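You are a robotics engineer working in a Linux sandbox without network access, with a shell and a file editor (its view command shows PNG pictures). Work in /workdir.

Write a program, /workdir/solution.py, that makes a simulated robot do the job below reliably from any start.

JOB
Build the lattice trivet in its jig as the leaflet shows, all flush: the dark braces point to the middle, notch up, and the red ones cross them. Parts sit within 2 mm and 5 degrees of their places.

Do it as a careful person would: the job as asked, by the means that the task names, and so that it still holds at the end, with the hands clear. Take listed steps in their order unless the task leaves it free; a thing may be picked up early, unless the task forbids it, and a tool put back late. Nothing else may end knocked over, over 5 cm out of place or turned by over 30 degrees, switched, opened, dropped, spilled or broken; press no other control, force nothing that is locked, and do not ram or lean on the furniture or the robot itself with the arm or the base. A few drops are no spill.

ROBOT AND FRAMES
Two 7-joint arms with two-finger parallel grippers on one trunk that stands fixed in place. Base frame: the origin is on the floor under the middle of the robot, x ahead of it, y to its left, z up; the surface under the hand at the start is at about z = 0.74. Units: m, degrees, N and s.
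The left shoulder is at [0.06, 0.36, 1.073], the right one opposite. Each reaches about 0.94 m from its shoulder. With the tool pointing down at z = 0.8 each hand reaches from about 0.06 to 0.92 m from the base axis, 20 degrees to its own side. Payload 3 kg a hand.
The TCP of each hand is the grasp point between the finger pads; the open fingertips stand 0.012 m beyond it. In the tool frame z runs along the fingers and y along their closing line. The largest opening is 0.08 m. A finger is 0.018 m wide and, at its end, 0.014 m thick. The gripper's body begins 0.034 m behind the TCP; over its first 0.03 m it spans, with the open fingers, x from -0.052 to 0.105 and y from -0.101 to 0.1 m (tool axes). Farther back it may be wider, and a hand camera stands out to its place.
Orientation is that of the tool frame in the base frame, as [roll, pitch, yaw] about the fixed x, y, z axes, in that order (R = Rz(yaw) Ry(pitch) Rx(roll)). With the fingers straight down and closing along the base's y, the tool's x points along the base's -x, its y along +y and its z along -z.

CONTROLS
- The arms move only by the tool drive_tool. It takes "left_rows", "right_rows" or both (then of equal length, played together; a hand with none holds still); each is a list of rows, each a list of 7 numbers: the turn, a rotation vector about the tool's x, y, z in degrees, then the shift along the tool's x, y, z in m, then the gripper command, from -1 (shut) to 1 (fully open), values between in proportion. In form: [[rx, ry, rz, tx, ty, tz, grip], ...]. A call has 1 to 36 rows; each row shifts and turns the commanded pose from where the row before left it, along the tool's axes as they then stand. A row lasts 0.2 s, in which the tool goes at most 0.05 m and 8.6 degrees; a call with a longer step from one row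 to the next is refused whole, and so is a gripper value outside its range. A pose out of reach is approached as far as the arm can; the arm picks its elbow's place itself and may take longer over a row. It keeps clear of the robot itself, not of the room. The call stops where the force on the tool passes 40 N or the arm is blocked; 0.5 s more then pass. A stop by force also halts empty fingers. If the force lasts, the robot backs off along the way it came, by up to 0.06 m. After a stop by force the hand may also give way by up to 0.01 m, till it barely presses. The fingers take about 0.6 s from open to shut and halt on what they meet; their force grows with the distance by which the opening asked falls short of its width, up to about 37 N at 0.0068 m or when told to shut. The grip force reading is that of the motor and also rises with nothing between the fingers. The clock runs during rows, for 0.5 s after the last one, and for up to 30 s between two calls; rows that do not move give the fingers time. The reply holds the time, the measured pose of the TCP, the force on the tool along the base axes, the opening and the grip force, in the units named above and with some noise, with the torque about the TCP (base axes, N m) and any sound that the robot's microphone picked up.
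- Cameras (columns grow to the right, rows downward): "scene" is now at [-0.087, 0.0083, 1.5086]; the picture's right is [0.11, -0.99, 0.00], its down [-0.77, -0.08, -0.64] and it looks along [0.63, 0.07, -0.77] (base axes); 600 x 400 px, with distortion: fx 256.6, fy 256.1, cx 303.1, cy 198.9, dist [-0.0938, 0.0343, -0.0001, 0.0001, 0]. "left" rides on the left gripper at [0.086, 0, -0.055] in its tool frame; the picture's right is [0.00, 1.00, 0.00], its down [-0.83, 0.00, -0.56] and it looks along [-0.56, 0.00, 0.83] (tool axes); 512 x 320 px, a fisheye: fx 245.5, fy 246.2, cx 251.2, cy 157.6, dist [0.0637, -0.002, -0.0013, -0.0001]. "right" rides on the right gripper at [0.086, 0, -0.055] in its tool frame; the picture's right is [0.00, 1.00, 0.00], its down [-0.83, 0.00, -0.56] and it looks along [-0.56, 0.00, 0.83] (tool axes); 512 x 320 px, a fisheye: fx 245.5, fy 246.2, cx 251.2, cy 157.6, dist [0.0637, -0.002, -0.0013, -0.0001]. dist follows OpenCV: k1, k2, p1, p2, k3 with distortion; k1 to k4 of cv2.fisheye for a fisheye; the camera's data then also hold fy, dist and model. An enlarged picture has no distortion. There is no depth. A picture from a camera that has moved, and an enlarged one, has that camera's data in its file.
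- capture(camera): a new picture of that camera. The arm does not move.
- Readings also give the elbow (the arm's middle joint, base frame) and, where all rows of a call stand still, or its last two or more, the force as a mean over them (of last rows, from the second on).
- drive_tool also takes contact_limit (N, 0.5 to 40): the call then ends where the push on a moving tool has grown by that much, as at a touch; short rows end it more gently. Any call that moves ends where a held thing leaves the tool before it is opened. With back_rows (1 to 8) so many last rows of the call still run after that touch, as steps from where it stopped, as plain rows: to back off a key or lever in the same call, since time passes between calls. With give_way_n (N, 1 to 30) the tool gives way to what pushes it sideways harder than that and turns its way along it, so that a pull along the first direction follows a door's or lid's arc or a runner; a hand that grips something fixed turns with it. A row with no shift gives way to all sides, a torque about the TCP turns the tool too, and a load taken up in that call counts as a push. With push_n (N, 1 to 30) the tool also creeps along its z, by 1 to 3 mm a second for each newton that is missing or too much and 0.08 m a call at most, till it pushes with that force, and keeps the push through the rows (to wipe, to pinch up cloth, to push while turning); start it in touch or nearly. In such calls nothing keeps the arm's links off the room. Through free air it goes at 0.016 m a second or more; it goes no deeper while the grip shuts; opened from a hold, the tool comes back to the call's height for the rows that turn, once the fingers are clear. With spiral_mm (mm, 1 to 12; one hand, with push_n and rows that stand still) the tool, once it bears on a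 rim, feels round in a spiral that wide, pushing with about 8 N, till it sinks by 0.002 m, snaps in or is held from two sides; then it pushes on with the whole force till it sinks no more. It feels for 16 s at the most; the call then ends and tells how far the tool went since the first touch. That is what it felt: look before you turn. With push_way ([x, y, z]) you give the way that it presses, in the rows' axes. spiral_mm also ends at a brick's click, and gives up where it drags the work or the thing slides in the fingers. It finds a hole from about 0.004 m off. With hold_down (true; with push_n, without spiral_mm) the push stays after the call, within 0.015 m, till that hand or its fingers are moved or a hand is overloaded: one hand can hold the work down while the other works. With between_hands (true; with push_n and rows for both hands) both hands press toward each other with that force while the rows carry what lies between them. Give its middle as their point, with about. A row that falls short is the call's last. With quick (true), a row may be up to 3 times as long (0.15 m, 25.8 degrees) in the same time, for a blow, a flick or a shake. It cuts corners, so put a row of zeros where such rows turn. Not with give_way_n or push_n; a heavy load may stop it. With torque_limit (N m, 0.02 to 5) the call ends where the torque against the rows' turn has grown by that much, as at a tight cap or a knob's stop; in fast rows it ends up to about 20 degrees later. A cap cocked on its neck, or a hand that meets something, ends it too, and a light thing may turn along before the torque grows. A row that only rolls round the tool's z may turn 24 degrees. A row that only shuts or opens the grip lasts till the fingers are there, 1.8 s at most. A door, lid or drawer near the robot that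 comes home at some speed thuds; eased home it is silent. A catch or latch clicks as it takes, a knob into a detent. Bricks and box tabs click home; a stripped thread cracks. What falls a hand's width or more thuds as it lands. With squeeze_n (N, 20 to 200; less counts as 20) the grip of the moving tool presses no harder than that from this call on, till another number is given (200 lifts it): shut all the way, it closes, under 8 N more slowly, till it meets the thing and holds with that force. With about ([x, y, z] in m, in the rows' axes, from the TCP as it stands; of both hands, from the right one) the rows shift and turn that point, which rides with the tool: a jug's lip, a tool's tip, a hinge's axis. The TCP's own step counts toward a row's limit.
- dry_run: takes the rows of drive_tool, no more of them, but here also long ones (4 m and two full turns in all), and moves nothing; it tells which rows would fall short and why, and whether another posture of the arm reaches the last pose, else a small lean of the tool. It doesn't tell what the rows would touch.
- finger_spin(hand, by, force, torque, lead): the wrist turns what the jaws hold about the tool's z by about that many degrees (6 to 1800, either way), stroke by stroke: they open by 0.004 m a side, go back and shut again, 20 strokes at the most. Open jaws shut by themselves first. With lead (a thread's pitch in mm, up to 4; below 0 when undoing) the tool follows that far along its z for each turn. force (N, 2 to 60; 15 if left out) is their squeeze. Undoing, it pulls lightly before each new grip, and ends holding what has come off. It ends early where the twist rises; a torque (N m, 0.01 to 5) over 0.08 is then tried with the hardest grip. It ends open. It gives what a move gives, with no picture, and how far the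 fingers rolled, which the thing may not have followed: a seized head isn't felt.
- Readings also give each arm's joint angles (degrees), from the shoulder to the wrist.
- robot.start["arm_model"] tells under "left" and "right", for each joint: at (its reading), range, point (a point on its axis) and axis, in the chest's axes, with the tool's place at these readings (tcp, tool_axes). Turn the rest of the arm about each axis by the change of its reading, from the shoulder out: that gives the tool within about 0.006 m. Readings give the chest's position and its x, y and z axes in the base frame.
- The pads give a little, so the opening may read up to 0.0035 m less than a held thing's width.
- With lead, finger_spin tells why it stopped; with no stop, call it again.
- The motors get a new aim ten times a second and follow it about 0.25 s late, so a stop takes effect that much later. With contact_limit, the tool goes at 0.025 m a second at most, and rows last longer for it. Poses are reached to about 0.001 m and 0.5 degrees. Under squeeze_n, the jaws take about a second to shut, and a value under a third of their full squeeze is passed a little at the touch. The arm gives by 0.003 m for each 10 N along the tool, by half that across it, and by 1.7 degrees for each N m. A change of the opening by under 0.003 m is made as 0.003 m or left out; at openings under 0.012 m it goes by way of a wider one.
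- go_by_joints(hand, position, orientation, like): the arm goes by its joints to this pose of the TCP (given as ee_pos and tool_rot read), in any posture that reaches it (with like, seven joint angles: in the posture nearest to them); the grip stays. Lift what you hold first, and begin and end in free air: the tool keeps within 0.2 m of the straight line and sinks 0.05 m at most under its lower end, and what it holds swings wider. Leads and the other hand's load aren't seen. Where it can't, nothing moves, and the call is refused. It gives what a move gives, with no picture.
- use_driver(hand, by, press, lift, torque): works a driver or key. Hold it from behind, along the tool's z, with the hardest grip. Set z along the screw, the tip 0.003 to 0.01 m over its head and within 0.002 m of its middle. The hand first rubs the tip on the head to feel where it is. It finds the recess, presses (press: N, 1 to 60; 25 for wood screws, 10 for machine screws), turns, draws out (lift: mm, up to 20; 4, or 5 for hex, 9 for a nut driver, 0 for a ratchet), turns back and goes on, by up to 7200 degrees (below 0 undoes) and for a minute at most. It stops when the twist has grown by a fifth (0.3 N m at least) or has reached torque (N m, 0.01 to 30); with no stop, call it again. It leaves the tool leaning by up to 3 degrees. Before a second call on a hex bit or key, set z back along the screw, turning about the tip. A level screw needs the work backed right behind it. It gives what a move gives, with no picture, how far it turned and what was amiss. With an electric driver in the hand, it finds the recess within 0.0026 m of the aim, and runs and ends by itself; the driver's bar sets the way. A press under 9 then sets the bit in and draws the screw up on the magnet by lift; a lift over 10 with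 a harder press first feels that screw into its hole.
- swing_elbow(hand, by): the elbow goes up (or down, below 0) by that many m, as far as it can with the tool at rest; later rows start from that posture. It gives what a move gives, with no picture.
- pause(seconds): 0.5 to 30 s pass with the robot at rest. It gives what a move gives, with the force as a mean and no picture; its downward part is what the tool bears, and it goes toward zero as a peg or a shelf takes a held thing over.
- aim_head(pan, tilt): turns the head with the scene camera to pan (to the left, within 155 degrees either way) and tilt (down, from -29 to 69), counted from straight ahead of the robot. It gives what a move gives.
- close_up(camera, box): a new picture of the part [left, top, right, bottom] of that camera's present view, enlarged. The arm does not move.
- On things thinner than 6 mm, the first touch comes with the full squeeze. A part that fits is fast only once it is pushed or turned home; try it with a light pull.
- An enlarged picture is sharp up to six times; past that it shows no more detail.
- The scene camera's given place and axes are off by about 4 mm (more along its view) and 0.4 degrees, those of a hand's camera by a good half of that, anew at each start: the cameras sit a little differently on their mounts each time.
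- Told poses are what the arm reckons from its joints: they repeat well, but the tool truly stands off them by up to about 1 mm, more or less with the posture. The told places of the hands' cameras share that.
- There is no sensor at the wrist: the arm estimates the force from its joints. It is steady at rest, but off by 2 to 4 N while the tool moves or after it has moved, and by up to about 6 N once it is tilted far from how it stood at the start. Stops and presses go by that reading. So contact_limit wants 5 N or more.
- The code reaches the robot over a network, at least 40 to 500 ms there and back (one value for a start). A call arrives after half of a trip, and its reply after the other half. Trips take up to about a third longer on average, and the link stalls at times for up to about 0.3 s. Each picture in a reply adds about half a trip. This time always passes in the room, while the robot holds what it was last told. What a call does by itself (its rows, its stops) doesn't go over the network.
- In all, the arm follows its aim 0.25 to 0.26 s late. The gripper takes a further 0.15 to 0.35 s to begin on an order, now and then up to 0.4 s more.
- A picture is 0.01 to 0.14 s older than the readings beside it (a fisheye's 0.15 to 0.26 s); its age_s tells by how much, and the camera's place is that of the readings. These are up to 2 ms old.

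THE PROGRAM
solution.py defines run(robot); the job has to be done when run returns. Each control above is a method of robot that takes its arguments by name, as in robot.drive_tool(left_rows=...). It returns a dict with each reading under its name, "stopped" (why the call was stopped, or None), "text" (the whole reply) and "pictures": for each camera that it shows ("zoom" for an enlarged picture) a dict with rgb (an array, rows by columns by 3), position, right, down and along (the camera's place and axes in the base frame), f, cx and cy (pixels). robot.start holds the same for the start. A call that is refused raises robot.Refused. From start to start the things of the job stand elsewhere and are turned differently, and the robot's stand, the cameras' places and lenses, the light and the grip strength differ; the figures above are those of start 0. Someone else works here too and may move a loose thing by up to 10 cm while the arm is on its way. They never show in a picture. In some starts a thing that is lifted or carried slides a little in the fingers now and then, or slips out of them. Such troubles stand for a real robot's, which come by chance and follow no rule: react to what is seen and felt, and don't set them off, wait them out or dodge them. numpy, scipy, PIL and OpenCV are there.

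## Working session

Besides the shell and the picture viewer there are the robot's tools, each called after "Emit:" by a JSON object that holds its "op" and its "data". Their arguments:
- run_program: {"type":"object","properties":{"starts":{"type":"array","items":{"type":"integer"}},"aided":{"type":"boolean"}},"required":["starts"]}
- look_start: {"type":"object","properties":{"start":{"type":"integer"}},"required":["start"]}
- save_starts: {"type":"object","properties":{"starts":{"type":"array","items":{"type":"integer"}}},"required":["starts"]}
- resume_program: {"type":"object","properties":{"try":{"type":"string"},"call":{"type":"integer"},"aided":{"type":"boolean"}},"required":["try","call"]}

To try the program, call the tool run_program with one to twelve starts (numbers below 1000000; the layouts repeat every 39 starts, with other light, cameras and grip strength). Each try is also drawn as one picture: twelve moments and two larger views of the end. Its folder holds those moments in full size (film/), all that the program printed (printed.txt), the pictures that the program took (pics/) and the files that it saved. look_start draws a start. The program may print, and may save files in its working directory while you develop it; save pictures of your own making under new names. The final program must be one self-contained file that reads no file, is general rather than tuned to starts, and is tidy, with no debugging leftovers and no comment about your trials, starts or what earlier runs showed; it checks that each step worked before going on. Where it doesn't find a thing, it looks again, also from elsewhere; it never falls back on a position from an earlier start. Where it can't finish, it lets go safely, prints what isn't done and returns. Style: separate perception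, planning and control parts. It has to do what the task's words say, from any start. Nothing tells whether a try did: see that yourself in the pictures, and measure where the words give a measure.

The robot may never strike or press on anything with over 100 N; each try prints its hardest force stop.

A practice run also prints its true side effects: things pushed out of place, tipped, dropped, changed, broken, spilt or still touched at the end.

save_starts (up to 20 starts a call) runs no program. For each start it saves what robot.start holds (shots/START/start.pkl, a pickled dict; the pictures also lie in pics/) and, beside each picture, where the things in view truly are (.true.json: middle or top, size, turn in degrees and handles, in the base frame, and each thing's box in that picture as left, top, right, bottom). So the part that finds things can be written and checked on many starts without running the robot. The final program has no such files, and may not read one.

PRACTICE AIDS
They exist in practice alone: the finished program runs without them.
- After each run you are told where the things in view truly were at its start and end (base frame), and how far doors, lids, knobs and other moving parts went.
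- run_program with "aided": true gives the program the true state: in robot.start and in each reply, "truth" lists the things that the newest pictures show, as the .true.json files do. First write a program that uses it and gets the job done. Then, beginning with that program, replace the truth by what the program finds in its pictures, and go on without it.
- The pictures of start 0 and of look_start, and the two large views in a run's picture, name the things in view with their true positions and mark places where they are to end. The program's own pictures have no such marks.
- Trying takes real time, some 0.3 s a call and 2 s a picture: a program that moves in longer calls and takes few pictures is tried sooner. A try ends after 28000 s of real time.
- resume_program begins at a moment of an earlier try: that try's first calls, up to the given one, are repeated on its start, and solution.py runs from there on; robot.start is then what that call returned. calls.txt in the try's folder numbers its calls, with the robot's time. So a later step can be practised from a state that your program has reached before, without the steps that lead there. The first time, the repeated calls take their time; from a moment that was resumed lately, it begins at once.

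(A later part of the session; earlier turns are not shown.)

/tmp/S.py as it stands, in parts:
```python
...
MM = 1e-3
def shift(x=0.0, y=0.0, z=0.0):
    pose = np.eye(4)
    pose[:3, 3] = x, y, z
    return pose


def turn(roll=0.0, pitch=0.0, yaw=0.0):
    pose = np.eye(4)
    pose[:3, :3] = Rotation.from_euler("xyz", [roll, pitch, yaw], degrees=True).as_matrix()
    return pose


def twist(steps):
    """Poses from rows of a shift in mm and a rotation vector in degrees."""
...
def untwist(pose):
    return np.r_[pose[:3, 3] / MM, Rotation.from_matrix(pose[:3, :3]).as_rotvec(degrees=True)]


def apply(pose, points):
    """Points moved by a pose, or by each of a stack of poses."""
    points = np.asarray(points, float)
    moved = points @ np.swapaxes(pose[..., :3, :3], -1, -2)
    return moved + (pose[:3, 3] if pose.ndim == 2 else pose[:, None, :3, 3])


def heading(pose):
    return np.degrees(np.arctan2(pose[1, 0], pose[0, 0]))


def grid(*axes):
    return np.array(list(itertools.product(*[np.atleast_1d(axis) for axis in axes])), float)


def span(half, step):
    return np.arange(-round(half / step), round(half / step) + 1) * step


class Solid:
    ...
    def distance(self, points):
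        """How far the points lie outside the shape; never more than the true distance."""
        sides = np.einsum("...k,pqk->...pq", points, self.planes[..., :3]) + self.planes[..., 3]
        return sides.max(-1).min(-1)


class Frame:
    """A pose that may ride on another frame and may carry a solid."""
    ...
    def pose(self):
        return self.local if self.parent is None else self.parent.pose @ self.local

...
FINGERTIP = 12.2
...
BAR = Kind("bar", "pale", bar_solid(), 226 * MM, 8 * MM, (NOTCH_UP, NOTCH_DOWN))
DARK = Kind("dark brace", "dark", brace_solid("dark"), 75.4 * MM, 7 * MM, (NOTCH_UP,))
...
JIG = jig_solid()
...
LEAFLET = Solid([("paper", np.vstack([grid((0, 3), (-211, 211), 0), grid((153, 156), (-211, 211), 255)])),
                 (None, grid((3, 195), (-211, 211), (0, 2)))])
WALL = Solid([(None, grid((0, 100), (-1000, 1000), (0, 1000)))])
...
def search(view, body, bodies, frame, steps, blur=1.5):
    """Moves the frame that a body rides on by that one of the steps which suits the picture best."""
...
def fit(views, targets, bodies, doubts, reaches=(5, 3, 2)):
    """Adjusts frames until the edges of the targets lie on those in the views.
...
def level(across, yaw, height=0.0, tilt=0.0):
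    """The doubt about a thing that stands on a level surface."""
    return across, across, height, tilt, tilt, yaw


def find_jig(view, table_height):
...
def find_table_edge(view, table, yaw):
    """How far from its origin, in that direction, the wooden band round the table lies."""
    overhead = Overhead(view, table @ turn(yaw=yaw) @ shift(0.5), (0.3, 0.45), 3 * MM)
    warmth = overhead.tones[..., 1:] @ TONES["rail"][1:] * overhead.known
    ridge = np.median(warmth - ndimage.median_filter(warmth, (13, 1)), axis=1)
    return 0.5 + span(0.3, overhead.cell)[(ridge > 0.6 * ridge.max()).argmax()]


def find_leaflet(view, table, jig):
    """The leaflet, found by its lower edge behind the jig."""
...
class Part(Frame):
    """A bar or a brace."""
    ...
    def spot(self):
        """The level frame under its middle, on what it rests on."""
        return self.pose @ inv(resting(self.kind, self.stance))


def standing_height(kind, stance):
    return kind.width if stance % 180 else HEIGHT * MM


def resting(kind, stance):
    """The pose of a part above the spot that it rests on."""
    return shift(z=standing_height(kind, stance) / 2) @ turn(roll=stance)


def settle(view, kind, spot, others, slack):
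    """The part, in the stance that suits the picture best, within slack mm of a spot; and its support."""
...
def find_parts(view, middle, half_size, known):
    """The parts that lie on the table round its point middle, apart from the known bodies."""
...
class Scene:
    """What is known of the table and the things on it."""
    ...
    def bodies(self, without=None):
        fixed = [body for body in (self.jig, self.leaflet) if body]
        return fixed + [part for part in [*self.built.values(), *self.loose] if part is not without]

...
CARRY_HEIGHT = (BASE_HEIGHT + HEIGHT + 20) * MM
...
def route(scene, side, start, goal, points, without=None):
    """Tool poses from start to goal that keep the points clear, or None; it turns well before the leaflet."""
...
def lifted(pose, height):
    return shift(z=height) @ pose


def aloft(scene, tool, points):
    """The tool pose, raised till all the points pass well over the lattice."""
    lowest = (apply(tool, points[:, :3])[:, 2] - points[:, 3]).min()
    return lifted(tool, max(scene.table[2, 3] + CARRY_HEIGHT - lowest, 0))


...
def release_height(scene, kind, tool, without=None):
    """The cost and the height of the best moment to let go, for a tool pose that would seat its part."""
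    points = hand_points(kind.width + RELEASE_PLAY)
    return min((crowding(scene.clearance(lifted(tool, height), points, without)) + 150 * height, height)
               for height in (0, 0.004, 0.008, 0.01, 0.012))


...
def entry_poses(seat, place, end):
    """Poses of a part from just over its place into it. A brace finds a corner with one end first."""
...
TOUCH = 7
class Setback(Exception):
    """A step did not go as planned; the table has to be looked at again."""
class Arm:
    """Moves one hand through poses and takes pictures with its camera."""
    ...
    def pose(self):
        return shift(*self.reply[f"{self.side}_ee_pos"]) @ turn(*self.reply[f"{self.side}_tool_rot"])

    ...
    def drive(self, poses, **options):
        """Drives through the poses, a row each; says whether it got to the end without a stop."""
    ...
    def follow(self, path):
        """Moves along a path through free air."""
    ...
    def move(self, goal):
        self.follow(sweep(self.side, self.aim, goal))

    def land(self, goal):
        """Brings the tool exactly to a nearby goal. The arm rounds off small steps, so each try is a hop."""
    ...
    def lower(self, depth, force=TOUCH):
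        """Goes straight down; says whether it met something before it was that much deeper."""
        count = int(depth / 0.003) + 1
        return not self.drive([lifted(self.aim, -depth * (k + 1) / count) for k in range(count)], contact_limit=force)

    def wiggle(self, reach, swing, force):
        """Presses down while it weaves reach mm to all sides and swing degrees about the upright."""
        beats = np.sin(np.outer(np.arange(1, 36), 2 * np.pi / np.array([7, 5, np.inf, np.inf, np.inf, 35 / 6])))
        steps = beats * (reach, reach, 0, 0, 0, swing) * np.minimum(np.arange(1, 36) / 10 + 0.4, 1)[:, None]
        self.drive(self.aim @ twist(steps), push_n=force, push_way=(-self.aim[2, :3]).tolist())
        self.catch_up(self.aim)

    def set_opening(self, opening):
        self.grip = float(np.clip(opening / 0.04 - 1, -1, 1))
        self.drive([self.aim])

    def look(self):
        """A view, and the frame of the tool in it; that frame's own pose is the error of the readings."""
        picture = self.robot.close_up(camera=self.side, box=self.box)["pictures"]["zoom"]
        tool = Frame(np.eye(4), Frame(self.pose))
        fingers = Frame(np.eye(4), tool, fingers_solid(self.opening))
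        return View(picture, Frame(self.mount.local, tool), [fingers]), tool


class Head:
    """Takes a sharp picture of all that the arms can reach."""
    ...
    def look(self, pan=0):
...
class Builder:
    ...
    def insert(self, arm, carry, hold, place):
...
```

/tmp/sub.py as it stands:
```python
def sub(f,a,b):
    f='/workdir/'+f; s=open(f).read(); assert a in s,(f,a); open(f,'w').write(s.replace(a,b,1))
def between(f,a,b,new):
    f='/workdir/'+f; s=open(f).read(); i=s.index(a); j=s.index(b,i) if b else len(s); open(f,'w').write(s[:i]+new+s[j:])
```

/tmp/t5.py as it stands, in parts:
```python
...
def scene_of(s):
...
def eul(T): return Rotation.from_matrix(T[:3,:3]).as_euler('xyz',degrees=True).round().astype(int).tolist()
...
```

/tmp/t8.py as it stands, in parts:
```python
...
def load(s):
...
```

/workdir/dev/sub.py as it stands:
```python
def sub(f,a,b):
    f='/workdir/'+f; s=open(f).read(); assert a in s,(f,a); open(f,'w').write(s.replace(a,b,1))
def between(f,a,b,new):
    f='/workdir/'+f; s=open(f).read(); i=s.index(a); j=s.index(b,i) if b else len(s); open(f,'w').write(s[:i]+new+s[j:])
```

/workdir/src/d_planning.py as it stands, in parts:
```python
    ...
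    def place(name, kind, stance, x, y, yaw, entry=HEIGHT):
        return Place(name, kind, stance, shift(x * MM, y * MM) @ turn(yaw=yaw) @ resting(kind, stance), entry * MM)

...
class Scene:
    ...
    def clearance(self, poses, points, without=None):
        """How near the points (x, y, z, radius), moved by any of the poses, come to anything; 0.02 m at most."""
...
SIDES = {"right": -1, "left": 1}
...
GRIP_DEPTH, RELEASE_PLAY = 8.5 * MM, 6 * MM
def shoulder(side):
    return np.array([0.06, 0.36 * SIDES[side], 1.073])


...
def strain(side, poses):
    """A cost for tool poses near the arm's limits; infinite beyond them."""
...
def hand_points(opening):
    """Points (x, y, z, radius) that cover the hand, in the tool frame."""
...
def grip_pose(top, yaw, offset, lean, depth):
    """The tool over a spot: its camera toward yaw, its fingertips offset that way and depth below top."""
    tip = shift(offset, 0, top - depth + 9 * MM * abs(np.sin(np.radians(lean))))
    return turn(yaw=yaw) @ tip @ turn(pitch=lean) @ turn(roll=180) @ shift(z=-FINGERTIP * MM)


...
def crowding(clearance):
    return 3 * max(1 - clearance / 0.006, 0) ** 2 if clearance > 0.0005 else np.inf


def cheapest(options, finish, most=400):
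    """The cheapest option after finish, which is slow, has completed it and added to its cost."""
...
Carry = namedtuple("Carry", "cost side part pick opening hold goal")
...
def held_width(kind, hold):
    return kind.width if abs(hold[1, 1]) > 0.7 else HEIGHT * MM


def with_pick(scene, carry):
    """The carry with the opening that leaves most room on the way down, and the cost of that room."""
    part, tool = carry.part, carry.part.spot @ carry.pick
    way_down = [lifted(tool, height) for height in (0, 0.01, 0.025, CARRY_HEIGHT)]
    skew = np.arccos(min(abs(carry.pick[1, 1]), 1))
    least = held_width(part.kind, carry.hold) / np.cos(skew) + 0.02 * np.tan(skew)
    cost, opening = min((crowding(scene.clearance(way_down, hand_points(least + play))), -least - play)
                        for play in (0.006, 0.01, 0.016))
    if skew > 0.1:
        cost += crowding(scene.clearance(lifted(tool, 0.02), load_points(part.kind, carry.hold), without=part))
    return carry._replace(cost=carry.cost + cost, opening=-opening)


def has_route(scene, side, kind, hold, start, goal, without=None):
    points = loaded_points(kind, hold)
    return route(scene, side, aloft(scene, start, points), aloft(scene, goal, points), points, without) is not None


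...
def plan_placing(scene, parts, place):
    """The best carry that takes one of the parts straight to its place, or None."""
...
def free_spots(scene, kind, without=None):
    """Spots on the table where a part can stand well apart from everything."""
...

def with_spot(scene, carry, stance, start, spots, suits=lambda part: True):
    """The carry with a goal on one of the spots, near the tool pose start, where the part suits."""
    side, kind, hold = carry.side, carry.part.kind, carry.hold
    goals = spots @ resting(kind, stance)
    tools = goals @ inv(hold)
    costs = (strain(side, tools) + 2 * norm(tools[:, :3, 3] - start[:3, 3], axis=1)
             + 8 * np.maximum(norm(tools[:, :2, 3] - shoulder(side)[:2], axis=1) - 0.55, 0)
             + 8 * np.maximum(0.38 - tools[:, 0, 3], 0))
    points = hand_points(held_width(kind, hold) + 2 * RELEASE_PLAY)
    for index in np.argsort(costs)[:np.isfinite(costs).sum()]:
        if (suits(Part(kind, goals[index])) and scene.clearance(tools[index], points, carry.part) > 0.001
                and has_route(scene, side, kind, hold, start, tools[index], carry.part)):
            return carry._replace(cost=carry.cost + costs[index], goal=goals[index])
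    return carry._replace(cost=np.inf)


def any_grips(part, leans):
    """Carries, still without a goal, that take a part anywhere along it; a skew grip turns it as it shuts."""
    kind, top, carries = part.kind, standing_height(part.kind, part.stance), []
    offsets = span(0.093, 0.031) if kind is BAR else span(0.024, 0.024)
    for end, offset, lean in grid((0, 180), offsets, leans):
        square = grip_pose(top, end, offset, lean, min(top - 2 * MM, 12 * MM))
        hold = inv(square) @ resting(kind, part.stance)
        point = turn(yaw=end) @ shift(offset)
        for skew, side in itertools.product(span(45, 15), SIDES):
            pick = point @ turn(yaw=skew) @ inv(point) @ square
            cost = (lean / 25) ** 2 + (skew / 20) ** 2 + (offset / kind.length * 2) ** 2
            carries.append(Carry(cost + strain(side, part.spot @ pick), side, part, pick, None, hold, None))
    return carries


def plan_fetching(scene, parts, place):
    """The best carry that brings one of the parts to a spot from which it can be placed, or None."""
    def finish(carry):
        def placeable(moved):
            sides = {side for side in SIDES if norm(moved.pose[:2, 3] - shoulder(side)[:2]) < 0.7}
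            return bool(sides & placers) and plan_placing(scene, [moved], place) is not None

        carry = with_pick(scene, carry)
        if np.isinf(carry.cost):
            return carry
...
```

View /workdir/start0/pics/000_scene.png

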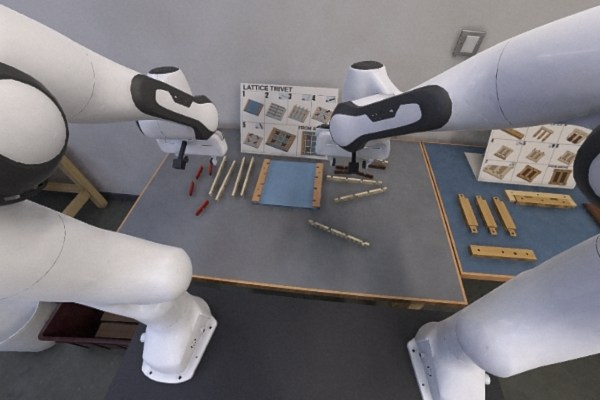

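```bash
cd /workdir; cat > /tmp/e1.py <<'EOF'
exec(open('/workdir/dev/sub.py').read())
F='src/d_planning.py'
between(F,'def with_spot(',None,'''def with_spot(scene, carry, stance, start, spots, suits=lambda part: True):
    """The carry with a goal on one of the spots, near the tool pose start, where the part suits."""
    side, kind, hold = carry.side, carry.part.kind, carry.hold
    goals = spots @ resting(kind, stance)
    tools = goals @ inv(hold)
    costs = (strain(side, tools) + 2 * norm(tools[:, :3, 3] - start[:3, 3], axis=1)
             + 8 * np.maximum(norm(tools[:, :2, 3] - shoulder(side)[:2], axis=1) - 0.55, 0)
             + 8 * np.maximum(0.38 - tools[:, 0, 3], 0))
    points = hand_points(held_width(kind, hold) + 2 * RELEASE_PLAY)
    for index in np.argsort(costs)[:min(np.isfinite(costs).sum(), 600):5]:
        if (scene.clearance(tools[index], points, carry.part) > 0.001 and suits(Part(kind, goals[index]))
                and has_route(scene, side, kind, hold, start, tools[index], carry.part)):
            return carry._replace(cost=carry.cost + costs[index], goal=goals[index])
    return carry._replace(cost=np.inf)


def any_grips(part, leans):
    """Carries, still without a goal, that take a part anywhere along it; a skew grip turns it as it shuts."""
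    kind, top, carries = part.kind, standing_height(part.kind, part.stance), []
    skews = grid(span(14, 14), 0, span(60, 15))
    for end, offset, lean in grid((0, 180), span(0.093, 0.031) if kind is BAR else span(0.024, 0.024), leans):
        square = grip_pose(top, end, offset, lean, min(top - 2 * MM, 12 * MM))
        hold = inv(square) @ resting(kind, part.stance)
        point = turn(yaw=end) @ shift(offset, 0, top / 2)
        picks = point @ np.array([turn(yaw=yaw) @ turn(roll) for roll, _, yaw in skews]) @ inv(point) @ square
        costs = (lean / 25) ** 2 + ((skews / (10, 1, 20)) ** 2).sum(1) + (offset / kind.length * 2) ** 2
        for side in SIDES:
            carries += [Carry(cost, side, part, pick, None, hold, None)
                        for cost, pick in zip(costs + strain(side, part.spot @ picks), picks)]
    return carries


def plan_fetching(scene, parts, place):
    """The best carry that brings one of the parts to a spot from which it can be placed, or None."""
    def finish(carry):
        carry = with_pick(scene, carry)
        if np.isinf(carry.cost):
            return carry
        return with_spot(scene, carry, place.stance, carry.part.spot @ carry.pick, spots,
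                         lambda moved: plan_placing(scene, [moved], place) is not None)

    spots = free_spots(scene, place.kind)
    return cheapest([carry for part in parts for carry in any_grips(part, (-44, -36, -24, -12, 0, 12, 22))], finish)


Press = namedtuple("Press", "cost side tool")


def plan_pressing(scene, spot, side, start):
    """The best way to put shut fingertips on a spot, for the hand that is at start or else the other."""
    options = []
    for each, (yaw, lean) in itertools.product(SIDES, grid(np.arange(0, 360, 15), span(24, 8))):
        tool = spot @ grip_pose(0, yaw, -9 * MM * np.sign(lean), lean, 0)
        effort = norm(untwist(inv(start) @ tool)[3:]) / 90 if each == side else 4
        options.append(Press((lean / 8) ** 2 + effort + strain(each, tool), each, tool))
    points = hand_points(0)
    points = points[points[:, 2] < -0.015]
    return cheapest(options, lambda press: press._replace(cost=press.cost + crowding(scene.clearance(press.tool, points))))
''')
sub(F,'''    skew = np.arccos(min(abs(carry.pick[1, 1]), 1))
    least = held_width(part.kind, carry.hold) / np.cos(skew) + 0.02 * np.tan(skew)
''','''    skew = np.arccos(min(abs(carry.pick[1, 1]), 1))
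    least = held_width(part.kind, carry.hold) / np.cos(skew) + 0.02 * np.tan(skew)
''')
EOF
python3 /tmp/e1.py; python3 /tmp/t5.py 1 2 3 5 6 7 12 13 18 19
```

```text
1 l0.3 r0.3 r0.3 r0.4 l0.3 l0.4 l1.0 l1.2 r2.6 r0.4 Fr0.3 -- l2.6 l2.7 l2.7 l2.7 5.6 [('dark brace', [937.0, -281.0], -64)]
   dark brace 3 right 1.9 at [ 798. -167.] pick [180, 12, 165] [-26.   1.] to [ 588. -215.] 0.5s
2 r0.3 r0.3 r0.3 Fr0.3 l0.3 l0.3 l0.9 l0.9 r0.4 r0.4 r0.4 r0.4 l2.6 l2.6 l2.7 l2.7 5.9 []
   lower bar 4 right 4.0 at [ 885. -304.] pick [180, -24, 30] [-4. -2.] to [ 584. -315.] 1.5s
3 r0.3 r0.3 r0.3 r0.4 l0.4 l0.3 l1.0 l1.0 r0.4 r0.5 r0.4 r2.8 l2.6 l2.6 l2.7 l2.7 5.6 []

5 l2.6 r0.3 r0.3 r0.4 l0.4 l0.4 l1.0 l1.0 r7.5 r2.4 r1.0 r7.3 l2.6 Fr9.0 l2.7 l2.7 3.4 []
   red brace 2 left 0.4 at [726. 392.] pick [180, 0, 180] [-0. -0.] to [587. 286.] 0.9s
6 r0.3 r0.3 r0.3 r0.3 l0.3 l0.4 l1.0 l1.9 r0.4 r0.4 r1.7 Fr0.3 l2.6 l2.7 l2.7 l2.7 5.8 []
   dark brace 4 right 4.0 at [ 876. -287.] pick [180, 22, -150] [-28.  -2.] to [ 636. -315.] 0.7s
7 l2.3 r0.3 r0.4 r0.4 l0.4 l0.5 l1.7 l1.0 r7.5 r2.4 r1.1 Fr0.3 l2.6 Fr5.8 l2.7 l3.2 3.1 []
   dark brace 4 right 8.2 at [ 919. -275.] pick [180, -36, 45] [-29.  -5.] to [ 587. -315.] 0.5s
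   red brace 2 left 0.3 at [682. 373.] pick [180, 0, 0] [0. 0.] to [586. 285.] 0.4s
12 r1.4 r0.3 r0.3 r0.4 l0.4 l0.4 r1.1 l1.0 r1.7 r0.4 r1.4 r3.1 l4.1 Fr8.7 l2.7 l2.7 3.0 []
   red brace 2 left 0.3 at [667. 339.] pick [180, 0, 180] [-0. -0.] to [587. 285.] 0.5s
13 r0.3 r0.3 r0.3 r0.9 l0.3 l0.4 l2.9 l1.0 r0.3 r0.4 r0.4 r0.4 l2.6 l2.6 l2.7 l2.7 5.4 []

18 r0.3 r0.3 r0.3 r0.4 l0.3 l0.3 l1.0 l1.0 r1.1 r0.5 r0.4 r0.4 l2.7 l2.7 l2.6 l2.7 3.9 []

19 l1.0 l0.4 r0.4 r0.4 l0.4 l0.4 l1.0 l1.0 Fl0.7 Fl7.5 r8.6 Fr0.3 l2.7 l4.8 l2.7 Fl2.6 3.4 []
   dark brace 1 right 0.5 at [ 800. -138.] pick [180, 0, 0] [0. 0.] to [ 587. -215.] 0.5s
   dark brace 2 right 0.6 at [ 809. -393.] pick [180, 0, 180] [-0. -0.] to [ 588. -315.] 0.3s
   dark brace 4 right 5.7 at [ 897. -182.] pick [180, -44, -15] [-32.   2.] to [ 588. -315.] 0.2s
   red brace 4 left 1.8 at [920. 360.] pick [180, 22, 180] [-29.   0.] to [586. 335.] 0.5s
```

```bash
cd /workdir; cat > /tmp/t6.py <<'EOF'
import sys; sys.path.insert(0,'/tmp')
from t5 import *
sc=scene_of(1); p=[p for p in sc.loose if p.kind is DARK and p.pose[0,3]>.92][0]
print(sc.jig.pose[:3,3],sc.leaflet.pose[:3,3],heading(sc.leaflet.pose),sc.wall.pose[:3,3])
print([(q.kind.name,(q.pose[:2,3]*1e3).round(),round(heading(q.pose))) for q in sc.loose if q.pose[1,3]<0])
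sc.loose=[p]
cs=sorted([c for c in any_grips(p,(-44,-36,-24,-12,0,12,22)) if np.isfinite(c.cost)],key=lambda c:c.cost)
print(len(cs))
for c in cs[:30]:
    tool=p.spot@c.pick
    skew=np.arccos(min(abs(c.pick[1,1]),1)); least=0.007/np.cos(skew)+0.02*np.tan(skew)
    pts=hand_points(least+.006); 
    cl=[round(sc.clearance(lifted(tool,h),pts)*1e3,1) for h in (0,.01,.025,CARRY_HEIGHT)]
    P=apply(tool,pts[:,:3]); 
    print(round(c.cost,1),eul(tool),(c.pick[:3,3]*1e3).round(),round(least*1e3),cl,'table',round((P[:,2]-pts[:,3]).min()*1e3-740,1),'leaf',round((LEAFLET.distance(apply(inv(sc.leaflet.pose),P))-pts[:,3]).min()*1e3),'part',round((p.solid.distance(apply(inv(p.pose),P))-pts[:,3]).min()*1e3,1))
EOF
python3 /tmp/t6.py
```

```text
[0.675 0.035 0.752] [0.838 0.013 0.74 ] 1.7649322708017046 [1.031 0.036 0.74 ]
[('bar', array([443., -96.]), -87), ('bar', array([ 575., -255.]), -87), ('bar', array([ 502., -271.]), -90), ('bar', array([ 673., -242.]), 65), ('dark brace', array([ 937., -281.]), -64), ('dark brace', array([ 763., -284.]), 62), ('dark brace', array([ 758., -186.]), 75), ('dark brace', array([ 798., -167.]), 88)]
43
7.2 [-163, -35, -44] [-29.  -6.  20.] 21 [np.float64(-7.9), np.float64(-8.2), np.float64(-8.1), np.float64(-8.2)] table -1.6 leaf -8 part 4.0
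7.4 [-163, -35, -59] [-30.  -5.  20.] 15 [np.float64(-7.2), np.float64(-6.2), np.float64(-7.6), np.float64(-6.0)] table -0.8 leaf -7 part 3.4
7.8 [180, -44, -34] [-31.  -4.  20.] 20 [np.float64(-9.0), np.float64(-8.5), np.float64(-8.9), np.float64(-7.7)] table 5.0 leaf -9 part 4.4
7.8 [-161, -42, -47] [-30.  -7.  20.] 21 [np.float64(-6.6), np.float64(-7.7), np.float64(-8.1), np.float64(-8.2)] table -1.6 leaf -7 part 4.1
7.9 [-163, -35, -44] [-5. -6. 20.] 21 [np.float64(-8.7), np.float64(-7.9), np.float64(-5.8), np.float64(-7.9)] table -1.6 leaf -9 part 1.0
7.9 [-161, -42, -62] [-31.  -5.  20.] 15 [np.float64(-8.0), np.float64(-9.0), np.float64(-8.0), np.float64(-8.1)] table -0.8 leaf -8 part 3.4
8.2 [-161, -42, -47] [-6. -7. 20.] 21 [np.float64(-8.9), np.float64(-8.1), np.float64(-3.3), np.float64(-8.0)] table -1.6 leaf -9 part -0.1
8.3 [-165, -23, -40] [-27.  -5.  19.] 21 [np.float64(-7.0), np.float64(-7.1), np.float64(-7.5), np.float64(-7.9)] table -1.6 leaf -7 part 3.9
8.7 [180, -36, -19] [-29.  -5.  20.] 30 [np.float64(-9.1), np.float64(-7.8), np.float64(-7.5), np.float64(-8.2)] table 5.0 leaf -9 part 4.0
8.7 [180, -44, -19] [-30.  -6.  20.] 30 [np.float64(-7.6), np.float64(-8.2), np.float64(-7.9), np.float64(-7.4)] table 5.0 leaf -8 part 4.6
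9.2 [180, -44, -19] [-6. -6. 20.] 30 [np.float64(-9.2), np.float64(-8.0), np.float64(-7.6), np.float64(-8.0)] table 5.0 leaf -9 part -1.4
9.6 [-163, -35, -29] [-27.  -7.  20.] 31 [np.float64(-6.6), np.float64(-7.7), np.float64(-7.3), np.float64(-7.8)] table -2.8 leaf -7 part 5.4
9.8 [180, -36, -19] [-5. -5. 20.] 30 [np.float64(-8.0), np.float64(-7.7), np.float64(-8.6), np.float64(-8.2)] table 5.0 leaf -8 part -1.0
10.1 [-163, -35, -29] [-3. -7. 20.] 31 [np.float64(-7.7), np.float64(-5.9), np.float64(-7.8), np.float64(-7.7)] table -2.8 leaf -8 part 1.3
10.1 [-161, -42, -47] [18. -7. 20.] 21 [np.float64(-3.5), np.float64(-5.5), np.float64(-7.9), np.float64(-6.5)] table -1.6 leaf -3 part -0.1
10.5 [-161, -42, -32] [-4. -8. 20.] 31 [np.float64(-7.9), np.float64(-5.2), np.float64(-8.1), np.float64(-8.2)] table -2.8 leaf -8 part 1.1
10.5 [-161, -42, -32] [-28.  -8.  20.] 31 [np.float64(-8.0), np.float64(-8.0), np.float64(-8.2), np.float64(-7.8)] table -2.8 leaf -8 part 6.3
10.8 [-165, -23, -25] [-26.  -5.  19.] 31 [np.float64(-7.4), np.float64(-7.5), np.float64(-7.5), np.float64(-7.7)] table -2.8 leaf -7 part 4.2
11.3 [180, -44, -19] [18. -6. 20.] 30 [np.float64(-9.2), np.float64(-8.1), np.float64(-6.9), np.float64(-8.1)] table 5.0 leaf -9 part 1.4
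11.8 [180, -36, -4] [-28.  -6.  20.] 49 [np.float64(-7.9), np.float64(-7.8), np.float64(-8.1), np.float64(-7.0)] table 5.0 leaf -8 part 3.9
12.2 [161, -42, -6] [-32.  -4.  20.] 31 [np.float64(-8.0), np.float64(-7.9), np.float64(-7.7), np.float64(-7.5)] table -2.8 leaf -8 part 4.8
12.2 [-161, -42, -32] [20. -8. 20.] 31 [np.float64(-2.8), np.float64(0.9), np.float64(1.1), np.float64(2.0)] table -2.8 leaf 1 part 1.5
12.2 [-163, -35, -29] [21. -7. 20.] 31 [np.float64(-2.8), np.float64(4.8), np.float64(5.5), np.float64(5.8)] table -2.8 leaf 5 part 1.3
12.5 [180, -44, -4] [-28.  -7.  20.] 49 [np.float64(-7.3), np.float64(-7.4), np.float64(-7.4), np.float64(-5.8)] table 5.0 leaf -7 part 4.6
12.6 [180, -44, -4] [-4. -7. 20.] 49 [np.float64(-8.1), np.float64(-7.8), np.float64(-8.2), np.float64(-7.7)] table 5.0 leaf -8 part -2.8
12.6 [180, -36, -4] [-4. -6. 20.] 49 [np.float64(-7.7), np.float64(-8.2), np.float64(-7.9), np.float64(-8.2)] table 5.0 leaf -8 part -2.1
13.3 [161, -42, -6] [-8. -4. 20.] 31 [np.float64(-14.9), np.float64(-9.8), np.float64(-8.8), np.float64(-7.1)] table -2.8 leaf -15 part -2.9
13.6 [-163, -35, -14] [-25.  -8.  20.] 50 [np.float64(-7.7), np.float64(-8.1), np.float64(-6.8), np.float64(0.4)] table -5.1 leaf -8 part 4.8
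14.1 [-163, -35, -14] [-1. -8. 20.] 50 [np.float64(-6.5), np.float64(-6.2), np.float64(-7.3), np.float64(-2.7)] table -5.1 leaf -6 part 0.6
14.3 [180, -44, -4] [20. -7. 20.] 49 [np.float64(-2.8), np.float64(-1.1), np.float64(-1.1), np.float64(-0.3)] table 5.0 leaf -2 part -2.8
```

```bash
cd /workdir; cat > /tmp/e1.py <<'EOF'
exec(open('/workdir/dev/sub.py').read())
F='src/d_planning.py'
between(F,'def any_grips(','def plan_fetching','''def any_grips(part, leans):
    """Carries, still without a goal, that take a part anywhere along it; a skew grip turns it as it shuts."""
    kind, top, carries = part.kind, standing_height(part.kind, part.stance), []
    offsets = span(0.093, 0.031) if kind is BAR else span(0.028, 0.014)
    for end, offset, lean, roll in grid((0, 180), offsets, leans, span(14, 14)):
        square = grip_pose(top, end, offset, lean, min(top - 2 * MM, 12 * MM) - abs(roll) * 0.3 * MM)
        hold = inv(square) @ resting(kind, part.stance)
        point, skews = turn(yaw=end) @ shift(offset, 0, top / 2), span(60, 15)
        picks = point @ twist(grid(0, 0, 0, 0, 0, skews)) @ turn(roll) @ inv(point) @ square
        costs = (lean / 25) ** 2 + (roll / 10) ** 2 + (skews / 20) ** 2 + (offset / kind.length * 2) ** 2
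        for side in SIDES:
            carries += [Carry(cost, side, part, pick, None, hold, None)
                        for cost, pick in zip(costs + strain(side, part.spot @ picks), picks)]
    return carries


''')
EOF
python3 /tmp/e1.py; python3 /tmp/t5.py 1 7 19
```

```text
1 l0.3 r0.3 r0.3 r0.4 l0.3 l0.4 l1.0 l1.2 r2.6 r0.4 Fr0.3 Fr0.3 l2.6 l2.7 l2.7 l2.7 5.7 []
   dark brace 3 right 1.9 at [ 798. -167.] pick [180, 12, 165] [-30.   1.] to [ 588. -215.] 0.8s
   dark brace 4 right 14.9 at [ 937. -281.] pick [-163, -35, 35] [26. -8.] to [ 588. -315.] 0.6s
7 l2.3 r0.3 r0.4 r0.4 l0.4 l0.5 l1.7 l1.0 r7.5 r2.4 r1.1 Fr0.3 l2.6 Fr5.8 l2.7 l3.2 3.9 []
   dark brace 4 right 7.2 at [ 919. -275.] pick [165, 21, -156] [-30.  -6.] to [ 587. -265.] 0.8s
   red brace 2 left 0.3 at [682. 373.] pick [180, 0, 0] [0. 0.] to [586. 285.] 1.1s
19 l1.0 l0.4 r0.4 r0.4 l0.4 l0.4 l1.0 l1.0 Fl0.7 Fl7.5 r8.6 Fr0.3 l2.7 l4.8 l2.7 Fl2.7 5.4 []
   dark brace 1 right 0.5 at [ 800. -138.] pick [180, 0, 0] [0. 0.] to [ 587. -215.] 0.9s
   dark brace 2 right 0.6 at [ 809. -393.] pick [180, 0, 180] [-0. -0.] to [ 588. -315.] 0.5s
   dark brace 4 right 5.0 at [ 897. -182.] pick [-165, 21, 171] [-17.   5.] to [ 587. -265.] 0.6s
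   red brace 4 left 2.0 at [920. 360.] pick [180, 22, 180] [-33.   0.] to [636. 385.] 1.6s
```

```bash
cd /workdir; cat > src/f_builder.py <<'EOF'


# ------------------------------------------------------------------------------------------------
# Control: the job
# ------------------------------------------------------------------------------------------------

ARM_DOUBT = (0.7, 0.7, 0.7, 0.15, 0.15, 0.15)
PUSH, FLUSH, ENTERED = 15, 1.6 * MM, 2.5 * MM
TRIES = 8


class Builder:
    """Looks, plans and moves until each place of the leaflet is filled."""

    def __init__(self, robot):
        self.arms = {side: Arm(robot, side) for side in SIDES}
        self.head = Head(robot)
        self.scene = None

    # Getting about

    def travel(self, arm, goal):
        path = route(self.scene, arm.side, arm.aim, goal, arm.points)
        if path is None:
            raise Setback(f"the {arm.side} hand has no free way")
        arm.follow(path)

    def rise(self, arm):
        arm.move(aloft(self.scene, arm.aim, arm.points))

    def park(self, but=None):
        for arm in self.arms.values():
            if arm is not but and norm(arm.aim[:3, 3] - arm.rest[:3, 3]) > 0.01:
                if self.scene:
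                    self.travel(arm, arm.rest)
                else:
                    arm.move(arm.rest)

    # Looking

    def prepare(self):
        self.park()
        view = self.head.look()
        jig = find_jig(view, 0.74)
        self.scene = Scene(jig)
        self.find_surroundings(view)
        right, left = (self.calibrate(arm) for arm in self.arms.values())
        jig.local = right @ twist(untwist(inv(right) @ left) / 2)
        self.find_loose_parts(view)

    def find_surroundings(self, view):
        scene = self.scene
        far, left, near, right = (find_table_edge(view, scene.table, yaw) for yaw in (0, 90, 180, 270))
        scene.wall = Frame(scene.table @ shift(far), solid=WALL)
        scene.middle = scene.table @ shift((far - near) / 2, (left - right) / 2)
        scene.half_size = np.array([far + near, left + right]) / 2 - 0.02
        scene.leaflet = find_leaflet(view, scene.table, scene.jig)

    def find_loose_parts(self, view):
        scene = self.scene
        known = [scene.jig, *scene.built.values()]
        search(view, scene.jig, known, view.camera, grid(span(16, 2), span(16, 2), 0, 0, 0, 0), blur=3)
        fit([view], [scene.jig], known, {view.camera: (6, 6, 8, 0.4, 0.4, 0.4)}, reaches=(8, 5, 3))
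        self.find_surroundings(view)
        found = find_parts(view, scene.middle, scene.half_size, known + [scene.leaflet])
        scene.loose = [next((old for old in scene.loose if old.inspected and old.is_near(new)), new) for new in found]

    def calibrate(self, arm):
        """Finds where the camera sits on the hand, from three sides and a touch; returns the jig's pose."""
        jig, inward, views, tools = Frame(self.scene.jig.pose, solid=JIG), -SIDES[arm.side], [], []
        self.park(but=arm)
        for x, y, z, yaw in ((-0.03, -0.07, 0.17, 90), (-0.12, -0.03, 0.17, 0), (-0.07, -0.05, 0.08, 40)):
            self.travel(arm, self.scene.jig.pose @ shift(x, y * inward, z) @ turn(180, 0, 180 + yaw * inward))
            view, tool = arm.look()
            views.append(view)
            tools.append(tool)
        search(views[0], jig, [jig], jig, grid(span(18, 2), span(18, 2), span(9, 3), 0, 0, 0), blur=3)
        fit(views[:1], [jig], [jig], {jig: level(5, 2, height=5)}, reaches=(8, 5))
        mounts = tuple(view.camera for view in views)
        doubts = {mounts: (2, 2, 5, 0.3, 0.3, 0.3), **{tool: (0.3, 0.3, 0.3, 0.06, 0.06, 0.06) for tool in tools}}
        fit(views, [jig], [jig], {jig: level(5, 1, height=5), **doubts}, reaches=(12, 8, 4))
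        arm.set_opening(0)
        floor = lifted(arm.aim, jig.pose[2, 3] + FINGERTIP * MM - arm.aim[2, 3])
        arm.move(lifted(floor, 0.015))
        if not arm.lower(0.03):
            raise Setback("the jig's floor is not where it was seen")
        sink = shift(z=arm.pose[2, 3] - floor[2, 3])
        arm.move(lifted(floor, CARRY_HEIGHT))
        for frame in (jig, *mounts):
            frame.local = inv(frame.pose @ inv(frame.local)) @ sink @ frame.pose
        fit(views, [jig], [jig], {jig: level(3, 1), **doubts}, reaches=(5, 3, 2))
        arm.mount.local = mounts[0].local
        return jig.pose

    def inspect(self, arm, part):
        """Measures a loose part with the hand camera; says whether it stands as was thought."""
        seen, share = settle(arm.look()[0], part.kind, part.spot, self.scene.bodies(without=part), 6)
        if share < 0.55:
            part.inspected = False
            raise Setback(f"a {part.kind.name} is not where it was")
        stance, part.local, part.inspected = part.stance, seen.pose, True
        return part.stance == stance

    def sight(self, arm):
        """Measures the held part against the jig; returns the shift from true poses to the arm's readings."""
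        view, tool = arm.look()
        arm.load.local = measure_hold(view, tool, self.scene, arm.load)
        return tool.parent.pose @ inv(tool.pose)

    # Handling

    def pick_up(self, carry):
        """Looks at the part, grips and lifts it; says False if what it sees calls for another plan."""
        arm, scene, part = self.arms[carry.side], self.scene, carry.part
        self.park(but=arm)
        arm.grip = grip_for(carry.opening)
        self.travel(arm, lifted(part.spot @ carry.pick, CARRY_HEIGHT))
        if not self.inspect(arm, part) or np.isinf(with_pick(scene, carry).cost):
            return False
        pick = part.spot @ carry.pick
        arm.land(lifted(pick, 0.015))
        arm.lower(arm.pose[2, 3] - pick[2, 3])
        if arm.pose[2, 3] > pick[2, 3] + 2.5 * MM:
            raise Setback(f"the fingers met something beside a {part.kind.name}")
        arm.set_opening(0)
        scene.loose.remove(part)
        arm.load = Part(part.kind, shift(*(inv(arm.pose) @ pick)[:3, 3] * (1, 0, 1)) @ carry.hold)
        self.rise(arm)
        arm.check_load()
        return True

    def put_down(self, arm, goal):
        """Stands the held part on the table at goal and lets go."""
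        self.travel(arm, aloft(self.scene, goal @ inv(arm.load.local), arm.points))
        self.sight(arm)
        tool = goal @ inv(arm.load.local)
        arm.move(lifted(tool, 0.006))
        arm.lower(0.01)
        self.scene.loose.append(Part(arm.load.kind, goal))
        arm.release(2 * RELEASE_PLAY)
        self.rise(arm)

    def insert(self, arm, goal, place):
        """Lines the held part up over its place, lowers it in and lets go."""
        scene, kind = self.scene, place.kind
        seat = inv(scene.lattice.pose) @ goal
        self.travel(arm, aloft(scene, goal @ inv(arm.load.local), arm.points))

        def aims():
            offset, goal, grasp = self.sight(arm), scene.lattice.pose @ seat, inv(arm.load.local)
            ways = [offset @ entry_poses(goal, place, end) @ grasp for end in (1, -1)]
            return offset @ goal @ grasp, sorted(ways, key=lambda way: strain(arm.side, way).max())

        def ends_above(home):
            ends = apply(arm.load.local, grid((-kind.length / 2, kind.length / 2), 0, 0))
            return (apply(arm.pose, ends) - apply(home, ends))[:, 2]

        home, ways = aims()
        for attempt in range(4):
            if np.isinf(release_height(scene, kind, home)[0] + strain(arm.side, ways[0]).max()):
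                raise Setback(f"{place.name} has slid too far in the fingers")
            choice = attempt % 2 if np.isfinite(strain(arm.side, ways[1])).all() else 0
            arm.land(ways[choice][0])
            home, ways = aims()
            arm.land(ways[choice][0])
            if kind is BAR:
                arm.lower(arm.pose[2, 3] - home[2, 3] + 3 * MM)
                home, ways = aims()
                for reach in (1, 1.6):
                    if ends_above(home).max() > FLUSH:
                        arm.wiggle(reach, 0.7 * reach, TOUCH)
                        home, ways = aims()
            else:
                arm.drive(arm.aim @ inv(ways[choice][0]) @ ways[choice][1:], contact_limit=10)
                home, ways = aims()
            ends = ends_above(home)
            if (ends.min() if kind is BAR else ends.max()) < place.entry - ENTERED:
                break
            arm.move(lifted(ways[0][0], 5 * MM))
            home, ways = aims()
        else:
            raise Setback(f"{place.name} does not go in")
        short = release_height(scene, kind, home)[1]
        arm.lower(arm.pose[2, 3] - home[2, 3] + (-short if short else 6 * MM), PUSH)
        held_end = apply(inv(seat) @ inv(scene.lattice.pose) @ arm.pose, [[0, 0, 0]])[0, 0]
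        scene.built[place.name] = Part(kind, seat, scene.lattice)
        arm.release(RELEASE_PLAY)
        self.rise(arm)

    def press(self, arm, part):
        """Presses a part home with shut fingertips; says whether it then is flush."""

    def fill(self, place):
        """Takes one step toward filling a place."""
        scene = self.scene
        ready = [part for part in scene.loose if part.kind is place.kind and part.stance == place.stance]
        carry = plan_placing(scene, ready, place)
        if carry:
            if self.pick_up(carry):
                self.insert(self.arms[carry.side], carry.goal, place)
            return
        carry = plan_fetching(scene, ready, place)
        if not carry:
            raise Setback(f"no part for {place.name} can be taken")
        if self.pick_up(carry):
            self.put_down(self.arms[carry.side], carry.goal)
EOF
echo
```

```text
(no output)
```

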